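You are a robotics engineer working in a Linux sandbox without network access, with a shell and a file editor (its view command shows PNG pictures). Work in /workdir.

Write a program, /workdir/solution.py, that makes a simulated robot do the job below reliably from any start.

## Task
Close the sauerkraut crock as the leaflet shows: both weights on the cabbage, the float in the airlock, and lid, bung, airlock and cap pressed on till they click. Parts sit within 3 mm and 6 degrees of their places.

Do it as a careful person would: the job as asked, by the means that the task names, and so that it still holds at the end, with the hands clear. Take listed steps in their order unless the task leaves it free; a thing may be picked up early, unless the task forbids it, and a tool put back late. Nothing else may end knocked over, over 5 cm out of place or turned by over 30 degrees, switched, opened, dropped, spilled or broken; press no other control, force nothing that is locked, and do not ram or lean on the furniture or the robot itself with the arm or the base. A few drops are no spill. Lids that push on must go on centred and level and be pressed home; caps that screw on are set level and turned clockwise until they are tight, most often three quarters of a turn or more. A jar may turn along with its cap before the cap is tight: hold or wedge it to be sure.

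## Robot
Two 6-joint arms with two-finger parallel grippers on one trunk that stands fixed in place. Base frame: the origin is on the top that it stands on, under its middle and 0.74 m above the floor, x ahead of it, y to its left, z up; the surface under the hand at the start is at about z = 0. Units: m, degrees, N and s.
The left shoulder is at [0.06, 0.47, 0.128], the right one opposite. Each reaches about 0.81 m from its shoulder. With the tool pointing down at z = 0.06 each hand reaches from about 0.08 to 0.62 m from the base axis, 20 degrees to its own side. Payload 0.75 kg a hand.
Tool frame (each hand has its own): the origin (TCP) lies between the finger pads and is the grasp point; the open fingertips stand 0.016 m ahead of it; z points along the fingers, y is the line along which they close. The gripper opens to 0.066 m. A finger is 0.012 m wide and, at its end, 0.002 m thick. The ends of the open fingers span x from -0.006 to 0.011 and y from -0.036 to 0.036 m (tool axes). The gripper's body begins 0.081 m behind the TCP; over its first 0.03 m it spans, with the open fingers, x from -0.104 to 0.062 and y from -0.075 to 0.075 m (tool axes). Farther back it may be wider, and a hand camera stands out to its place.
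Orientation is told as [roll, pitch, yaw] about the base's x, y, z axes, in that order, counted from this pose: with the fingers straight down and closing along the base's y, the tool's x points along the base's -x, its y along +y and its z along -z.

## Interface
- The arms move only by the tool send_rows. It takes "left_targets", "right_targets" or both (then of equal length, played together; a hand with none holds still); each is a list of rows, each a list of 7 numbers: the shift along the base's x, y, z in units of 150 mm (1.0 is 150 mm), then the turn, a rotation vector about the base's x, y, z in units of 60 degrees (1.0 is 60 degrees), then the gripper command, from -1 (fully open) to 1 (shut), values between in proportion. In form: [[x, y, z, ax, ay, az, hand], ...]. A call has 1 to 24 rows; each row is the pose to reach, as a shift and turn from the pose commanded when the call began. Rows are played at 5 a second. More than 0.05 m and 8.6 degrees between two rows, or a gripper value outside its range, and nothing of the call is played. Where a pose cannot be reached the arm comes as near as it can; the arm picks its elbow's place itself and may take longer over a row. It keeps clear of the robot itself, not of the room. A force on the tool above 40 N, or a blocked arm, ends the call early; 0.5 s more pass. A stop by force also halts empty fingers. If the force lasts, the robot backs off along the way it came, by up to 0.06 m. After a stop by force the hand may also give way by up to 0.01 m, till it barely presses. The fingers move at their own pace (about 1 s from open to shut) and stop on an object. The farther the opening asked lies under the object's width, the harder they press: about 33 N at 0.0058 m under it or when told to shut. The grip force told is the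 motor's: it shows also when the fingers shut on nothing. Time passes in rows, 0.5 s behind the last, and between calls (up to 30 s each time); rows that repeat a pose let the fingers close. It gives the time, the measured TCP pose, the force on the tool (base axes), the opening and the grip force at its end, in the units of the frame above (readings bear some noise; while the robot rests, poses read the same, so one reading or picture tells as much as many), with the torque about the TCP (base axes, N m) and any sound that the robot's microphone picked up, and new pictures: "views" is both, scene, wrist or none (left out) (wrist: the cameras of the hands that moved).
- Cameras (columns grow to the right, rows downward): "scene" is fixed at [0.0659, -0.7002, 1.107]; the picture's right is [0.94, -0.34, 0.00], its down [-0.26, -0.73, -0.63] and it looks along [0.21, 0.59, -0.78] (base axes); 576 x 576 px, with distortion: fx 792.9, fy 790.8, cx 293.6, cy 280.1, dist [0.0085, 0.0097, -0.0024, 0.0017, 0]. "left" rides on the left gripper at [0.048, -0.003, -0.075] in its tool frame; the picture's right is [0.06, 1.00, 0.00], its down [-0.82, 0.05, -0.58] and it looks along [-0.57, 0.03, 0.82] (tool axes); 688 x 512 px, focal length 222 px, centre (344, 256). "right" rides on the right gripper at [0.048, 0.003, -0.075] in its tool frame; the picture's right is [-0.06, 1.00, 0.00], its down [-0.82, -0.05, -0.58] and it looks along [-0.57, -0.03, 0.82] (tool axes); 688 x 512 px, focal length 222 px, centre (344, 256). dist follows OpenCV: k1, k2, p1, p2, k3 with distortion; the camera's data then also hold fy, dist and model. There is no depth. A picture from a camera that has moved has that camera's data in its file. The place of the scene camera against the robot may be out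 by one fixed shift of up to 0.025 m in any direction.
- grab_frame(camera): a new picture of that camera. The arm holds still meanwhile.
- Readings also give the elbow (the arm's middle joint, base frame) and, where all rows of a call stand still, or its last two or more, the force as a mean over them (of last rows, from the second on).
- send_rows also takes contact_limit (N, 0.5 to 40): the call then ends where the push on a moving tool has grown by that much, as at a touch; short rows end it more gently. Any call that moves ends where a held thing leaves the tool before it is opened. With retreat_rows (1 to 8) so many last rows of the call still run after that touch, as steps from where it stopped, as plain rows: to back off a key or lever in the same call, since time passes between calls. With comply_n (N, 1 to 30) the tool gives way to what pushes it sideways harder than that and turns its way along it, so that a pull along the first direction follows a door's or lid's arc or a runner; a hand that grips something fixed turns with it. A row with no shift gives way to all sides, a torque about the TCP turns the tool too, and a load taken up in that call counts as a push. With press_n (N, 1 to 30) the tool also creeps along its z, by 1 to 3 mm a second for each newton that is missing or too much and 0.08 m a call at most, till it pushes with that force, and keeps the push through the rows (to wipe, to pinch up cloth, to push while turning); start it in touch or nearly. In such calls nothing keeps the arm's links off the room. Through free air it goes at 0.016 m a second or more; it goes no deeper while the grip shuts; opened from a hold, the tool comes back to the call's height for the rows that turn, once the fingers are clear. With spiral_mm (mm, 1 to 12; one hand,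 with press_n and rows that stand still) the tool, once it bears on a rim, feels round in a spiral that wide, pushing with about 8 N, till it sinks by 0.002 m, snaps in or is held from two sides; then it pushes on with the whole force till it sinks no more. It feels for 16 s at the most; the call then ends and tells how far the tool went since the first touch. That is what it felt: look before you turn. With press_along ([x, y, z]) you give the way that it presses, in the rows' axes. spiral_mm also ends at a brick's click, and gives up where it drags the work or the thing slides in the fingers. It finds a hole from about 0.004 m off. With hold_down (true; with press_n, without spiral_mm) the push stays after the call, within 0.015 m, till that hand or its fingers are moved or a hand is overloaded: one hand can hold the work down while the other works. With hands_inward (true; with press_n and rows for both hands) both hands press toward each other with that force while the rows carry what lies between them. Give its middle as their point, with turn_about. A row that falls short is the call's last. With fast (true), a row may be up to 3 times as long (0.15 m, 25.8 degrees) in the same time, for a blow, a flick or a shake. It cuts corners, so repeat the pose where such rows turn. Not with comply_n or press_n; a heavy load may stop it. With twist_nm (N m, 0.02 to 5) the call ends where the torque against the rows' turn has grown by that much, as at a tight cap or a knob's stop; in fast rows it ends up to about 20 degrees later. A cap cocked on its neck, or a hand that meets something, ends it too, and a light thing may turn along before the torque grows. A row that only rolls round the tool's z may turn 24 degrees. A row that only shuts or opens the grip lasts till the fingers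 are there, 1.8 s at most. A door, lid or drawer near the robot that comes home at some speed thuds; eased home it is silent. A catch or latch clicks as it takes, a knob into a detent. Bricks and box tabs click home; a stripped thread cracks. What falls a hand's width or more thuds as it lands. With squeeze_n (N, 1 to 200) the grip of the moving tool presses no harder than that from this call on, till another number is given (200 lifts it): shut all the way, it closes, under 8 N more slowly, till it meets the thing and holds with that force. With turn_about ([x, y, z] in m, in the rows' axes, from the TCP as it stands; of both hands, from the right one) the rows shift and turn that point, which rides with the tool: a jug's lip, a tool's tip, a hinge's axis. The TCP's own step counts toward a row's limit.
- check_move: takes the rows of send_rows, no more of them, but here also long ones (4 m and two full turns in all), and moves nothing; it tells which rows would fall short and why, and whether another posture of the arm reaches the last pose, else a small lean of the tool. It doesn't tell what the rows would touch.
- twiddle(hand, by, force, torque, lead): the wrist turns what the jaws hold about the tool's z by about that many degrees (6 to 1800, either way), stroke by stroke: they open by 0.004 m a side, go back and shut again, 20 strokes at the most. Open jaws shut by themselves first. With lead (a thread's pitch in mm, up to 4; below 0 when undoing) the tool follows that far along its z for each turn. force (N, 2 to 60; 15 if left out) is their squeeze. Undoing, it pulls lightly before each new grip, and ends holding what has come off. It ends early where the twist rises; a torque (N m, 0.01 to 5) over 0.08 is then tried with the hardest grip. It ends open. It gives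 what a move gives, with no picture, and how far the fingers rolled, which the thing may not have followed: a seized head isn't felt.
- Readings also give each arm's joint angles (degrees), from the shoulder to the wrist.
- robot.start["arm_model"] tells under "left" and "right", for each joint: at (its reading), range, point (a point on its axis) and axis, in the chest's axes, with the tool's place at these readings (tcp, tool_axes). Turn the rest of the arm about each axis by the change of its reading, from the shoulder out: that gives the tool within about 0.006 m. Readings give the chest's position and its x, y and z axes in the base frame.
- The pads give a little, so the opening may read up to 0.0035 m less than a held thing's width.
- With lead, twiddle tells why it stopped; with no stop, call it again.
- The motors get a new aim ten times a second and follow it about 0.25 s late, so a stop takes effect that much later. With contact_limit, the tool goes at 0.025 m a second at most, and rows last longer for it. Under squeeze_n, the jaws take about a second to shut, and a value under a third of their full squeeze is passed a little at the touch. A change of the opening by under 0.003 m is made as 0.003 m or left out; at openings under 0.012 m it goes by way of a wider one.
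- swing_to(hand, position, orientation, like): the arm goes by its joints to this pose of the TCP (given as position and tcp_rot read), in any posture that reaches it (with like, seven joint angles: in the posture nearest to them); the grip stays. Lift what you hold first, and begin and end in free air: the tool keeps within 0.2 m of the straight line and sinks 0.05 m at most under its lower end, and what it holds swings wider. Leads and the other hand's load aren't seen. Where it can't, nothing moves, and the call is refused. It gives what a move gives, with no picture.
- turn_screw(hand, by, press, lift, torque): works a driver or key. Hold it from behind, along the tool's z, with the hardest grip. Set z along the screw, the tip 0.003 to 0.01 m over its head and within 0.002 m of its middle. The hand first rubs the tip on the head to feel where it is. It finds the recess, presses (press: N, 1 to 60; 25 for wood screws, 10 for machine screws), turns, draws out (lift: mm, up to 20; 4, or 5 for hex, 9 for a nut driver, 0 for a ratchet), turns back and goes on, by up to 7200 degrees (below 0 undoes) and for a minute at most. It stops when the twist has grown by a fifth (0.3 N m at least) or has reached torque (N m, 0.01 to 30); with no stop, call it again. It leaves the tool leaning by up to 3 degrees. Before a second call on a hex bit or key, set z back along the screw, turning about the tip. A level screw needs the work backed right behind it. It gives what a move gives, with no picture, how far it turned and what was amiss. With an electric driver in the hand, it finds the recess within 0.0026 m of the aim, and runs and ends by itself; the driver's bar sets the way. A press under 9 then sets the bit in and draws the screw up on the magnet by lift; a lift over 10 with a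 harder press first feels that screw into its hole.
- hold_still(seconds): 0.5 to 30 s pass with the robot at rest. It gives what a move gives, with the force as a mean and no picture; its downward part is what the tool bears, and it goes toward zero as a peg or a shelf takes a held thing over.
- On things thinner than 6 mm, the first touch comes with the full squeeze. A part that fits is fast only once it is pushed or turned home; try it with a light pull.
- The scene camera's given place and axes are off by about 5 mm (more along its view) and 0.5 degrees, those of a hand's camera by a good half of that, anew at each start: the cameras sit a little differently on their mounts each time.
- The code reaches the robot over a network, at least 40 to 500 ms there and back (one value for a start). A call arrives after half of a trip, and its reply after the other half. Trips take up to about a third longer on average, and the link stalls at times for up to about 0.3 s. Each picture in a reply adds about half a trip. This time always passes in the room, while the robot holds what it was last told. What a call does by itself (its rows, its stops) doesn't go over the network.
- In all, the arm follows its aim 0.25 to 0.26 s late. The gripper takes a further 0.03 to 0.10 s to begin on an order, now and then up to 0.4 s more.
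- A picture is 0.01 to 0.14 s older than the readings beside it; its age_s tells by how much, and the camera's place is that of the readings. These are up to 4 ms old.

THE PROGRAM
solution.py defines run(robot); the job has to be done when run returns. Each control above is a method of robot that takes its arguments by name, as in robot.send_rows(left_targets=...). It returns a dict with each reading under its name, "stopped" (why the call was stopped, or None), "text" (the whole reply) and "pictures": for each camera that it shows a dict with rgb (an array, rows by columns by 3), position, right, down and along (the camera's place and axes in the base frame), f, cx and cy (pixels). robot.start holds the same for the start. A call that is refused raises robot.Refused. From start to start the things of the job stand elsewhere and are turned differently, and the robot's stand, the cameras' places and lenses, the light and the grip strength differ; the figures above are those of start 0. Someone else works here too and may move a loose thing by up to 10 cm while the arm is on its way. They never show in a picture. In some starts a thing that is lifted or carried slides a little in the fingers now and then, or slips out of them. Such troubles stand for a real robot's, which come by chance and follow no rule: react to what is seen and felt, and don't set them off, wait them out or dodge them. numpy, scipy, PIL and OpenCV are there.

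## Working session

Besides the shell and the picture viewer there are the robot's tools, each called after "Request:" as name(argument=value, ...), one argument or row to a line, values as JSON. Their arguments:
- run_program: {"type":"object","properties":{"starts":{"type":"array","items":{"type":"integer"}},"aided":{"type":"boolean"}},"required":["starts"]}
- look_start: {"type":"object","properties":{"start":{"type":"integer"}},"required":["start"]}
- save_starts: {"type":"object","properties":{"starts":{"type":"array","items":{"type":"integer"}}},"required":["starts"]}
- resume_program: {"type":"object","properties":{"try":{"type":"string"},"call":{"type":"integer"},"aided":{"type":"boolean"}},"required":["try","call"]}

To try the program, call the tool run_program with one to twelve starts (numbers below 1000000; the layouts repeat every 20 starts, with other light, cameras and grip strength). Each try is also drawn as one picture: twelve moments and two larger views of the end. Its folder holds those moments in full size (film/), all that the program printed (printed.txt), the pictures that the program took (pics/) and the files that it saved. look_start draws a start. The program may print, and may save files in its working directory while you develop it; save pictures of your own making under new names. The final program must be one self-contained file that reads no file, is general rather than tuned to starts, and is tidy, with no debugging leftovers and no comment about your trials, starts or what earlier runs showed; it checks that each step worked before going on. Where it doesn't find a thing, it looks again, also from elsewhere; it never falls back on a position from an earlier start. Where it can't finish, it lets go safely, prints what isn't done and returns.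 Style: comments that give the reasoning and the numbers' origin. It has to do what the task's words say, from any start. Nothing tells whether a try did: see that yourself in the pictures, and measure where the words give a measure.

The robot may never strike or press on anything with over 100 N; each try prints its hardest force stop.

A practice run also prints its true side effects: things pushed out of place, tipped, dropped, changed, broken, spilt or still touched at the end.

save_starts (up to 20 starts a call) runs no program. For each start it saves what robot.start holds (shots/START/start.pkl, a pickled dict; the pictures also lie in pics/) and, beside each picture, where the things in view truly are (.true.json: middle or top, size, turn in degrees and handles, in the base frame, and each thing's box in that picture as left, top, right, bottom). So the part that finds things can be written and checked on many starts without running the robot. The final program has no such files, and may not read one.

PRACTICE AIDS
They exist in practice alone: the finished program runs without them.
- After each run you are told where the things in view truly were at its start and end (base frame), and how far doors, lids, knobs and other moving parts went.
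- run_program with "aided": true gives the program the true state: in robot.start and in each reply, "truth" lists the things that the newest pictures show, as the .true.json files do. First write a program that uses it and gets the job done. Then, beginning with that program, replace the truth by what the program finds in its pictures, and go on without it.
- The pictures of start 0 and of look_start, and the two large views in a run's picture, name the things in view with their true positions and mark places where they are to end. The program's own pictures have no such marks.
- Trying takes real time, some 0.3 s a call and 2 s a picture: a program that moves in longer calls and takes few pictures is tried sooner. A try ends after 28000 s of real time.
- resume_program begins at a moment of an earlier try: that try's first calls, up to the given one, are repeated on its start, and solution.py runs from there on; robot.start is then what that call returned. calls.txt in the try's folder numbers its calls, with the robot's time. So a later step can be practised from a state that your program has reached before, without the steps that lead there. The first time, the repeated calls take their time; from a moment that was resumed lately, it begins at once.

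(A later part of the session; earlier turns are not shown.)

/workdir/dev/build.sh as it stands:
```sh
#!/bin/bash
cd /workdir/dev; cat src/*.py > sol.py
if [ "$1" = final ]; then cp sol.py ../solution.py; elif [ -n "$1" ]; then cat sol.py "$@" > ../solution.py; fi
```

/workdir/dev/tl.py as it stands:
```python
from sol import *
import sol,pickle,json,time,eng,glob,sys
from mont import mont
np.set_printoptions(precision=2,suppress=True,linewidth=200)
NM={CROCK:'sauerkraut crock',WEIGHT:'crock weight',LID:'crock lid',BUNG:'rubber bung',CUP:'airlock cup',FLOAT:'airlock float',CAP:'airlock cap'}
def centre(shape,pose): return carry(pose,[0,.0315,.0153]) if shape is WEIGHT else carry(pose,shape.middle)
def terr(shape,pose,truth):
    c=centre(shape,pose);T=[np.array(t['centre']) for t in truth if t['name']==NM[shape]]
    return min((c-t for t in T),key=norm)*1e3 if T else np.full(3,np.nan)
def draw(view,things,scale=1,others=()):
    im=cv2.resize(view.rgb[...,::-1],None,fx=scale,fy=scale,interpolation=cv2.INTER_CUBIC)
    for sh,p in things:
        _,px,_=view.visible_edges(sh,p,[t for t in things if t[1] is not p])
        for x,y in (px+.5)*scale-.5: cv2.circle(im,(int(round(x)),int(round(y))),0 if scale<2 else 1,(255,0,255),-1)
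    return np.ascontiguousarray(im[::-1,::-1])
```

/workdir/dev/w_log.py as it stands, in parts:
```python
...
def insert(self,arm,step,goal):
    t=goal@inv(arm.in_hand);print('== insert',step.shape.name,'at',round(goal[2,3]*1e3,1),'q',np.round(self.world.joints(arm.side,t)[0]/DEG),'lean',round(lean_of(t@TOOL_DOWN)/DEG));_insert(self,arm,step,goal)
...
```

View /workdir/tmp/room.png

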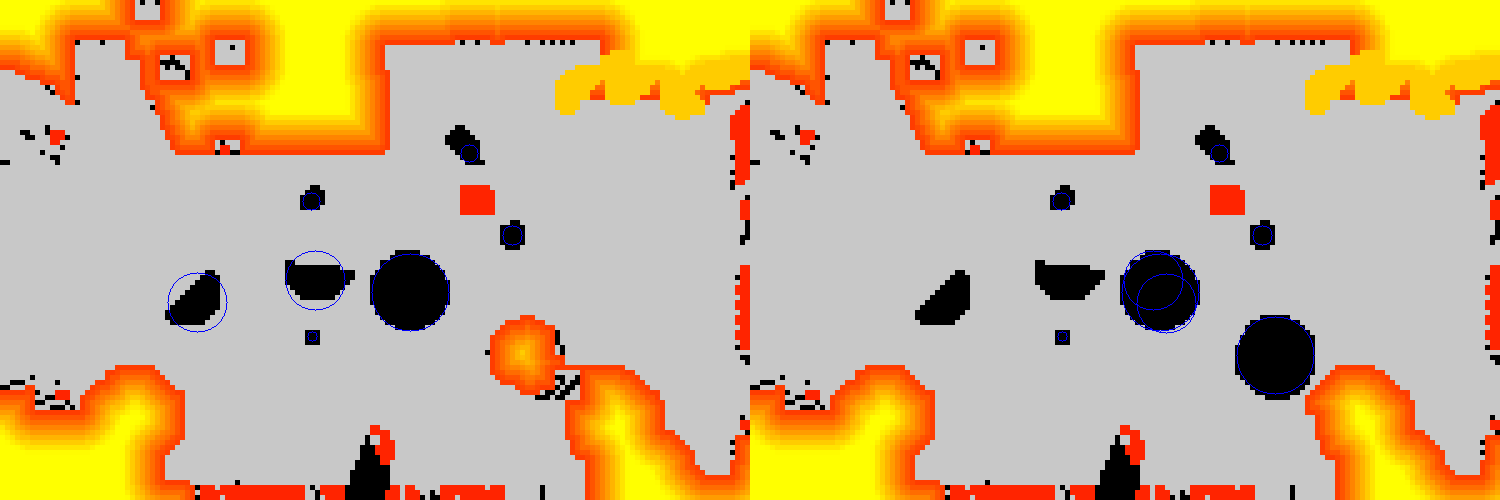

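```bash
cd /workdir/dev; rm -f /workdir/tmp/sv_02[4-7]*; ./build.sh w_log.py; cd /workdir/tmp; python -c "import sys; sys.path.insert(0,'/workdir'); import solution"
```

```text
(no output)
```

Request:
run_program(
  starts=[396,390,391,394,395,397,400,401,402,403,404,405],
  aided=true,
)

```text
start 396: the program ran to its end; ended at 755 s after 398 calls; force stops 0; side effects: none; picture: runs/031_start396/film.png
truly, at the start (base frame, m): sauerkraut crock middle [0.308, -0.076, 0.068], turned 48.0 degrees; crock weight middle [0.326, 0.115, 0.016], turned 81.0 degrees; crock weight middle [0.284, 0.344, 0.016], turned 135.0 degrees; airlock float middle [0.219, 0.12, 0.018], turned 76.0 degrees; crock lid middle [0.182, -0.307, 0.018], turned -76.0 degrees; rubber bung middle [0.489, 0.121, 0.013], turned -71.0 degrees; airlock cup middle [0.586, -0.195, 0.019], turned -137.0 degrees; airlock cap middle [0.421, -0.282, 0.008], turned -17.0 degrees; leaflet middle [0.677, 0.177, 0.133], turned -89.0 degrees; mason jar middle [0.7, -0.39, 0.063], turned -99.0 degrees
truly, at the end (base frame, m): sauerkraut crock middle [0.308, -0.076, 0.068], turned 48.0 degrees; crock lid middle [0.308, -0.076, 0.145], turned -175.0 degrees; rubber bung middle [0.308, -0.076, 0.162], turned -91.0 degrees; airlock cup middle [0.308, -0.076, 0.192], turned -130.0 degrees; airlock cap middle [0.308, -0.076, 0.226], turned 14.0 degrees
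Setback: the right arm was stopped: stopped in row 9 (right hand): the held thing left the tool; the commanded
Setback: the right arm was stopped: stopped in row 7 (right hand): the held thing left the tool; the commanded
aside airlock
The crock is closed.
END MB 222 cpu 62 t 754.5 calls 399

start 390: the program ran to its end; ended at 556 s after 325 calls; force stops 0; side effects: none; picture: runs/031_start390/film.png
truly, at the start (base frame, m): sauerkraut crock middle [0.266, 0.075, 0.068], turned 145.0 degrees; crock weight middle [0.175, 0.305, 0.016], turned -144.0 degrees; crock weight middle [0.398, 0.267, 0.016], turned 142.0 degrees; airlock float middle [0.459, 0.384, 0.018], turned -153.0 degrees; crock lid middle [0.223, -0.205, 0.018], turned -164.0 degrees; rubber bung middle [0.395, 0.412, 0.013], turned 153.0 degrees; airlock cup middle [0.504, 0.038, 0.019], turned 60.0 degrees; airlock cap middle [0.474, -0.21, 0.008], turned 110.0 degrees; leaflet middle [0.615, 0.376, 0.133], turned -91.0 degrees
truly, at the end (base frame, m): sauerkraut crock middle [0.266, 0.075, 0.068], turned 145.0 degrees; airlock float middle [0.264, 0.076, 0.207], turned 160.0 degrees; crock lid middle [0.266, 0.075, 0.145], turned -154.0 degrees; rubber bung middle [0.266, 0.075, 0.162], turned 94.0 degrees; airlock cup middle [0.266, 0.075, 0.192], turned -117.0 degrees; airlock cap middle [0.266, 0.075, 0.226], turned 149.0 degrees; leaflet middle [0.615, 0.376, 0.133], turned -91.0 degrees; canning jar middle [0.65, -0.52, 0.083], turned -77.0 degrees; mason jar middle [0.662, -0.4, 0.063], turned -88.0 degrees; mason jar middle [0.65, -0.29, 0.063], turned -99.0 degrees
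The crock is closed.
END MB 199 cpu 45 t 555.8 calls 326

start 391: the program ran to its end; ended at 546 s after 312 calls; force stops 0; side effects: none; picture: runs/031_start391/film.png
truly, at the start (base frame, m): sauerkraut crock middle [0.31, -0.018, 0.068], turned -110.0 degrees; crock weight middle [0.267, 0.32, 0.016], turned -46.0 degrees; crock weight middle [0.397, 0.183, 0.016], turned 85.0 degrees; airlock float middle [0.546, 0.096, 0.018], turned 75.0 degrees; crock lid middle [0.286, -0.238, 0.018], turned -178.0 degrees; rubber bung middle [0.402, 0.483, 0.013], turned 152.0 degrees; airlock cup middle [0.681, -0.159, 0.019], turned 68.0 degrees; airlock cap middle [0.424, -0.185, 0.008], turned 15.0 degrees; leaflet middle [0.684, 0.322, 0.133], turned -89.0 degrees
truly, at the end (base frame, m): sauerkraut crock middle [0.31, -0.018, 0.068], turned -110.0 degrees; airlock float middle [0.311, -0.017, 0.207], turned 50.0 degrees; crock lid middle [0.31, -0.018, 0.145], turned -156.0 degrees; rubber bung middle [0.31, -0.018, 0.162], turned 83.0 degrees; airlock cup middle [0.31, -0.018, 0.192], turned -63.0 degrees; airlock cap middle [0.31, -0.018, 0.226], turned 15.0 degrees; leaflet middle [0.684, 0.322, 0.133], turned -89.0 degrees; canning jar middle [0.7, -0.52, 0.083], turned -77.0 degrees
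The crock is closed.
END MB 197 cpu 54 t 545.6 calls 313

start 394: the program ran to its end; ended at 668 s after 375 calls; force stops 0; side effects: none; picture: runs/031_start394/film.png
truly, at the start (base frame, m): sauerkraut crock middle [0.182, -0.097, 0.068], turned -19.0 degrees; crock weight middle [0.366, -0.053, 0.016], turned 20.0 degrees; crock weight middle [0.396, 0.081, 0.016], turned -100.0 degrees; airlock float middle [0.093, 0.229, 0.018], turned 139.0 degrees; crock lid middle [0.293, -0.337, 0.018], turned 53.0 degrees; rubber bung middle [0.243, 0.126, 0.013], turned 48.0 degrees; airlock cup middle [0.517, -0.256, 0.019], turned -90.0 degrees; airlock cap middle [0.512, -0.126, 0.008], turned -64.0 degrees; mason jar middle [0.6, -0.39, 0.063], turned -99.0 degrees; mason jar middle [0.612, -0.5, 0.063], turned -88.0 degrees; canning jar middle [0.6, -0.62, 0.083], turned -77.0 degrees
truly, at the end (base frame, m): sauerkraut crock middle [0.182, -0.097, 0.068], turned -19.0 degrees; airlock float middle [0.182, -0.096, 0.207], turned 125.0 degrees; crock lid middle [0.182, -0.097, 0.145], turned 92.0 degrees; rubber bung middle [0.182, -0.097, 0.162], turned 35.0 degrees; airlock cup middle [0.182, -0.097, 0.192], turned -111.0 degrees; airlock cap middle [0.182, -0.097, 0.226], turned -23.0 degrees; mason jar middle [0.6, -0.39, 0.063], turned -99.0 degrees; mason jar middle [0.612, -0.5, 0.063], turned -88.0 degrees; canning jar middle [0.6, -0.62, 0.083], turned -77.0 degrees; leaflet middle [0.57, 0.139, 0.133], turned -89.0 degrees
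Setback: the float is upside down
aside float
Setback: the float isn't where it was
The crock is closed.
END MB 226 cpu 52 t 668.2 calls 376

start 395: the program ran to its end; ended at 687 s after 367 calls; force stops 0; side effects: none; picture: runs/031_start395/film.png
truly, at the start (base frame, m): sauerkraut crock middle [0.32, 0.044, 0.068], turned -84.0 degrees; crock weight middle [0.321, 0.39, 0.016], turned -3.0 degrees; crock weight middle [0.372, 0.215, 0.016], turned -60.0 degrees; airlock float middle [0.496, 0.128, 0.018], turned -54.0 degrees; crock lid middle [0.192, -0.219, 0.018], turned 115.0 degrees; rubber bung middle [0.466, 0.34, 0.013], turned -65.0 degrees; airlock cup middle [0.182, 0.065, 0.019], turned -112.0 degrees; airlock cap middle [0.498, -0.186, 0.008], turned 134.0 degrees; leaflet middle [0.633, 0.208, 0.133], turned -88.0 degrees; mason jar middle [0.65, -0.29, 0.063], turned -99.0 degrees
truly, at the end (base frame, m): sauerkraut crock middle [0.32, 0.044, 0.068], turned -84.0 degrees; airlock float middle [0.32, 0.044, 0.207], turned -69.0 degrees; crock lid middle [0.32, 0.044, 0.145], turned -8.0 degrees; rubber bung middle [0.32, 0.044, 0.162], turned -85.0 degrees; airlock cup middle [0.32, 0.044, 0.192], turned -105.0 degrees; airlock cap middle [0.32, 0.044, 0.226], turned 163.0 degrees; canning jar middle [0.65, -0.52, 0.083], turned -77.0 degrees; mason jar middle [0.662, -0.4, 0.063], turned -88.0 degrees; mason jar middle [0.65, -0.29, 0.063], turned -99.0 degrees; leaflet middle [0.633, 0.208, 0.133], turned -88.0 degrees
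Setback: the lid isn't where it was
Setback: the left arm was stopped: stopped in row 9 (left hand): the held thing left the tool; the commanded p
aside airlock
The crock is closed.
END MB 230 cpu 69 t 686.6 calls 368

start 397: the program ran to its end; ended at 575 s after 316 calls; force stops 0; side effects: none; picture: runs/031_start397/film.png
truly, at the start (base frame, m): sauerkraut crock middle [0.478, -0.013, 0.068], turned -19.0 degrees; crock weight middle [0.178, 0.296, 0.016], turned -121.0 degrees; crock weight middle [0.225, 0.461, 0.016], turned 108.0 degrees; airlock float middle [0.277, 0.185, 0.018], turned 140.0 degrees; crock lid middle [0.206, -0.224, 0.018], turned -100.0 degrees; rubber bung middle [0.325, 0.363, 0.013], turned 177.0 degrees; airlock cup middle [0.245, -0.034, 0.019], turned 130.0 degrees; airlock cap middle [0.456, -0.19, 0.008], turned -120.0 degrees; leaflet middle [0.528, 0.406, 0.133], turned -85.0 degrees
truly, at the end (base frame, m): sauerkraut crock middle [0.478, -0.013, 0.068], turned -19.0 degrees; crock lid middle [0.478, -0.013, 0.145], turned 90.0 degrees; rubber bung middle [0.478, -0.013, 0.162], turned 6.0 degrees; airlock cup middle [0.478, -0.013, 0.192], turned -133.0 degrees; airlock cap middle [0.478, -0.013, 0.226], turned -170.0 degrees; leaflet middle [0.528, 0.406, 0.133], turned -85.0 degrees; canning jar middle [0.6, -0.52, 0.083], turned -77.0 degrees; mason jar middle [0.612, -0.4, 0.063], turned -88.0 degrees; mason jar middle [0.6, -0.29, 0.063], turned -99.0 degrees
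The crock is closed.
END MB 201 cpu 42 t 575.4 calls 317

start 400: the program ran to its end; ended at 616 s after 330 calls; force stops 0; side effects: none; picture: runs/031_start400/film.png
truly, at the start (base frame, m): sauerkraut crock middle [0.341, 0.085, 0.068], turned 61.0 degrees; crock weight middle [0.341, 0.34, 0.016], turned 21.0 degrees; crock weight middle [0.481, 0.449, 0.016], turned -11.0 degrees; airlock float middle [0.205, 0.469, 0.018], turned -35.0 degrees; crock lid middle [0.29, -0.219, 0.018], turned 116.0 degrees; rubber bung middle [0.361, 0.486, 0.013], turned -116.0 degrees; airlock cup middle [0.5, 0.171, 0.019], turned 73.0 degrees; airlock cap middle [0.568, -0.052, 0.008], turned -35.0 degrees; leaflet middle [0.69, 0.278, 0.133], turned -84.0 degrees
truly, at the end (base frame, m): sauerkraut crock middle [0.341, 0.085, 0.068], turned 61.0 degrees; airlock float middle [0.341, 0.084, 0.207], turned 74.0 degrees; crock lid middle [0.341, 0.085, 0.145], turned -33.0 degrees; rubber bung middle [0.341, 0.085, 0.162], turned 175.0 degrees; airlock cup middle [0.341, 0.085, 0.192], turned 122.0 degrees; airlock cap middle [0.341, 0.085, 0.226], turned 24.0 degrees; canning jar middle [0.7, -0.47, 0.083], turned -77.0 degrees
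Setback: the weight isn't where it was
The crock is closed.
END MB 211 cpu 45 t 616.1 calls 331

start 401: the program ran to its end; ended at 672 s after 381 calls; force stops 0; side effects: none; picture: runs/031_start401/film.png
truly, at the start (base frame, m): sauerkraut crock middle [0.27, -0.017, 0.068], turned -96.0 degrees; crock weight middle [0.158, 0.263, 0.016], turned -49.0 degrees; crock weight middle [0.381, 0.202, 0.016], turned -50.0 degrees; airlock float middle [0.467, 0.056, 0.018], turned 6.0 degrees; crock lid middle [0.255, -0.289, 0.018], turned 30.0 degrees; rubber bung middle [0.213, 0.371, 0.013], turned -44.0 degrees; airlock cup middle [0.452, -0.017, 0.019], turned -152.0 degrees; airlock cap middle [0.56, 0.063, 0.008], turned 166.0 degrees; leaflet middle [0.667, 0.36, 0.133], turned -88.0 degrees
truly, at the end (base frame, m): sauerkraut crock middle [0.27, -0.017, 0.068], turned -96.0 degrees; crock lid middle [0.27, -0.017, 0.145], turned 50.0 degrees; rubber bung middle [0.27, -0.017, 0.162], turned -74.0 degrees; airlock cup middle [0.27, -0.017, 0.192], turned 146.0 degrees; airlock cap middle [0.27, -0.017, 0.226], turned 136.0 degrees; leaflet middle [0.667, 0.36, 0.133], turned -88.0 degrees; canning jar middle [0.7, -0.52, 0.083], turned -77.0 degrees
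Setback: the airlock isn't where it was
Setback: the airlock lies the other way round
aside airlock
Setback: the right arm was stopped: stopped in row 9 (right hand): the held thing left the tool; the commanded
The crock is closed.
END MB 231 cpu 67 t 671.8 calls 382

start 402: the program ran to its end; ended at 628 s after 315 calls; force stops 0; side effects: none; picture: runs/031_start402/film.png
truly, at the start (base frame, m): sauerkraut crock middle [0.193, 0.019, 0.068], turned 139.0 degrees; crock weight middle [0.434, 0.137, 0.016], turned 179.0 degrees; crock weight middle [0.394, -0.021, 0.016], turned 180.0 degrees; airlock float middle [0.315, 0.347, 0.018], turned -90.0 degrees; crock lid middle [0.31, -0.225, 0.018], turned -150.0 degrees; rubber bung middle [0.388, 0.278, 0.013], turned -162.0 degrees; airlock cup middle [0.569, -0.031, 0.019], turned 68.0 degrees; airlock cap middle [0.527, -0.308, 0.008], turned 157.0 degrees; mason jar middle [0.7, -0.29, 0.063], turned -99.0 degrees; leaflet middle [0.633, 0.245, 0.133], turned -88.0 degrees
truly, at the end (base frame, m): sauerkraut crock middle [0.193, 0.019, 0.068], turned 139.0 degrees; airlock float middle [0.192, 0.019, 0.207], turned -151.0 degrees; crock lid middle [0.193, 0.019, 0.145], turned -115.0 degrees; rubber bung middle [0.193, 0.019, 0.162], turned 164.0 degrees; airlock cup middle [0.193, 0.019, 0.192], turned -113.0 degrees; airlock cap middle [0.193, 0.019, 0.226], turned -145.0 degrees; leaflet middle [0.633, 0.245, 0.133], turned -88.0 degrees; canning jar middle [0.7, -0.52, 0.083], turned -77.0 degrees
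The crock is closed.
END MB 197 cpu 47 t 628.3 calls 316

start 403: the program ran to its end; ended at 704 s after 364 calls; force stops 0; side effects: none; picture: runs/031_start403/film.png
truly, at the start (base frame, m): sauerkraut crock middle [0.178, 0.088, 0.068], turned 77.0 degrees; crock weight middle [0.26, 0.29, 0.016], turned -89.0 degrees; crock weight middle [0.357, 0.145, 0.016], turned 175.0 degrees; airlock float middle [0.403, 0.334, 0.018], turned 122.0 degrees; crock lid middle [0.243, -0.232, 0.018], turned 137.0 degrees; rubber bung middle [0.34, 0.221, 0.013], turned 10.0 degrees; airlock cup middle [0.608, 0.036, 0.019], turned 151.0 degrees; airlock cap middle [0.508, -0.253, 0.008], turned -171.0 degrees; leaflet middle [0.633, 0.354, 0.133], turned -85.0 degrees; mason jar middle [0.65, -0.24, 0.063], turned -99.0 degrees
truly, at the end (base frame, m): sauerkraut crock middle [0.178, 0.087, 0.068], turned 77.0 degrees; airlock float middle [0.178, 0.086, 0.207], turned 76.0 degrees; crock lid middle [0.178, 0.087, 0.145], turned 154.0 degrees; rubber bung middle [0.178, 0.087, 0.162], turned -6.0 degrees; airlock cup middle [0.178, 0.087, 0.192], turned 88.0 degrees; airlock cap middle [0.178, 0.087, 0.226], turned -126.0 degrees; leaflet middle [0.633, 0.354, 0.133], turned -85.0 degrees; canning jar middle [0.65, -0.47, 0.083], turned -77.0 degrees; mason jar middle [0.662, -0.35, 0.063], turned -88.0 degrees
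aside airlock
The crock is closed.
END MB 198 cpu 59 t 704.3 calls 365

start 404: the program ran to its end; ended at 524 s after 316 calls; force stops 0; side effects: none; picture: runs/031_start404/film.png
truly, at the start (base frame, m): sauerkraut crock middle [0.33, 0.027, 0.068], turned 93.0 degrees; crock weight middle [0.255, 0.352, 0.016], turned -55.0 degrees; crock weight middle [0.343, 0.228, 0.016], turned -10.0 degrees; airlock float middle [0.476, 0.177, 0.018], turned 129.0 degrees; crock lid middle [0.236, -0.205, 0.018], turned -124.0 degrees; rubber bung middle [0.174, -0.002, 0.013], turned 107.0 degrees; airlock cup middle [0.434, -0.35, 0.019], turned -71.0 degrees; airlock cap middle [0.481, 0.024, 0.008], turned 81.0 degrees; leaflet middle [0.635, 0.276, 0.133], turned -91.0 degrees; mason jar middle [0.65, -0.34, 0.063], turned -99.0 degrees
truly, at the end (base frame, m): sauerkraut crock middle [0.33, 0.027, 0.068], turned 93.0 degrees; airlock float middle [0.329, 0.027, 0.207], turned 111.0 degrees; crock lid middle [0.33, 0.027, 0.145], turned -124.0 degrees; rubber bung middle [0.33, 0.027, 0.162], turned 97.0 degrees; airlock cup middle [0.33, 0.027, 0.192], turned -110.0 degrees; airlock cap middle [0.33, 0.027, 0.226], turned 50.0 degrees; canning jar middle [0.65, -0.57, 0.083], turned -77.0 degrees; mason jar middle [0.662, -0.45, 0.063], turned -88.0 degrees; leaflet middle [0.635, 0.276, 0.133], turned -91.0 degrees; mason jar middle [0.65, -0.34, 0.063], turned -99.0 degrees
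The crock is closed.
END MB 197 cpu 45 t 523.5 calls 317

start 405: the program ran to its end; ended at 540 s after 315 calls; force stops 0; side effects: none; picture: runs/031_start405/film.png
truly, at the start (base frame, m): sauerkraut crock middle [0.214, -0.028, 0.068], turned 102.0 degrees; crock weight middle [0.163, 0.198, 0.016], turned -136.0 degrees; crock weight middle [0.303, 0.23, 0.016], turned 121.0 degrees; airlock float middle [0.412, 0.247, 0.018], turned 37.0 degrees; crock lid middle [0.1, -0.273, 0.018], turned -104.0 degrees; rubber bung middle [0.266, 0.367, 0.013], turned -29.0 degrees; airlock cup middle [0.353, 0.095, 0.019], turned 88.0 degrees; airlock cap middle [0.365, -0.251, 0.008], turned 169.0 degrees; leaflet middle [0.585, 0.292, 0.133], turned -84.0 degrees; mason jar middle [0.6, -0.29, 0.063], turned -99.0 degrees; mason jar middle [0.612, -0.4, 0.063], turned -88.0 degrees
truly, at the end (base frame, m): sauerkraut crock middle [0.214, -0.028, 0.068], turned 102.0 degrees; airlock float middle [0.215, -0.028, 0.207], turned 10.0 degrees; crock lid middle [0.214, -0.028, 0.145], turned -4.0 degrees; rubber bung middle [0.214, -0.028, 0.162], turned -79.0 degrees; airlock cup middle [0.214, -0.028, 0.192], turned 96.0 degrees; airlock cap middle [0.214, -0.028, 0.226], turned -22.0 degrees; canning jar middle [0.6, -0.52, 0.083], turned -77.0 degrees; leaflet middle [0.585, 0.292, 0.133], turned -84.0 degrees; mason jar middle [0.612, -0.4, 0.063], turned -88.0 degrees; mason jar middle [0.6, -0.29, 0.063], turned -99.0 degrees
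The crock is closed.
END MB 197 cpu 46 t 540.3 calls 316
```

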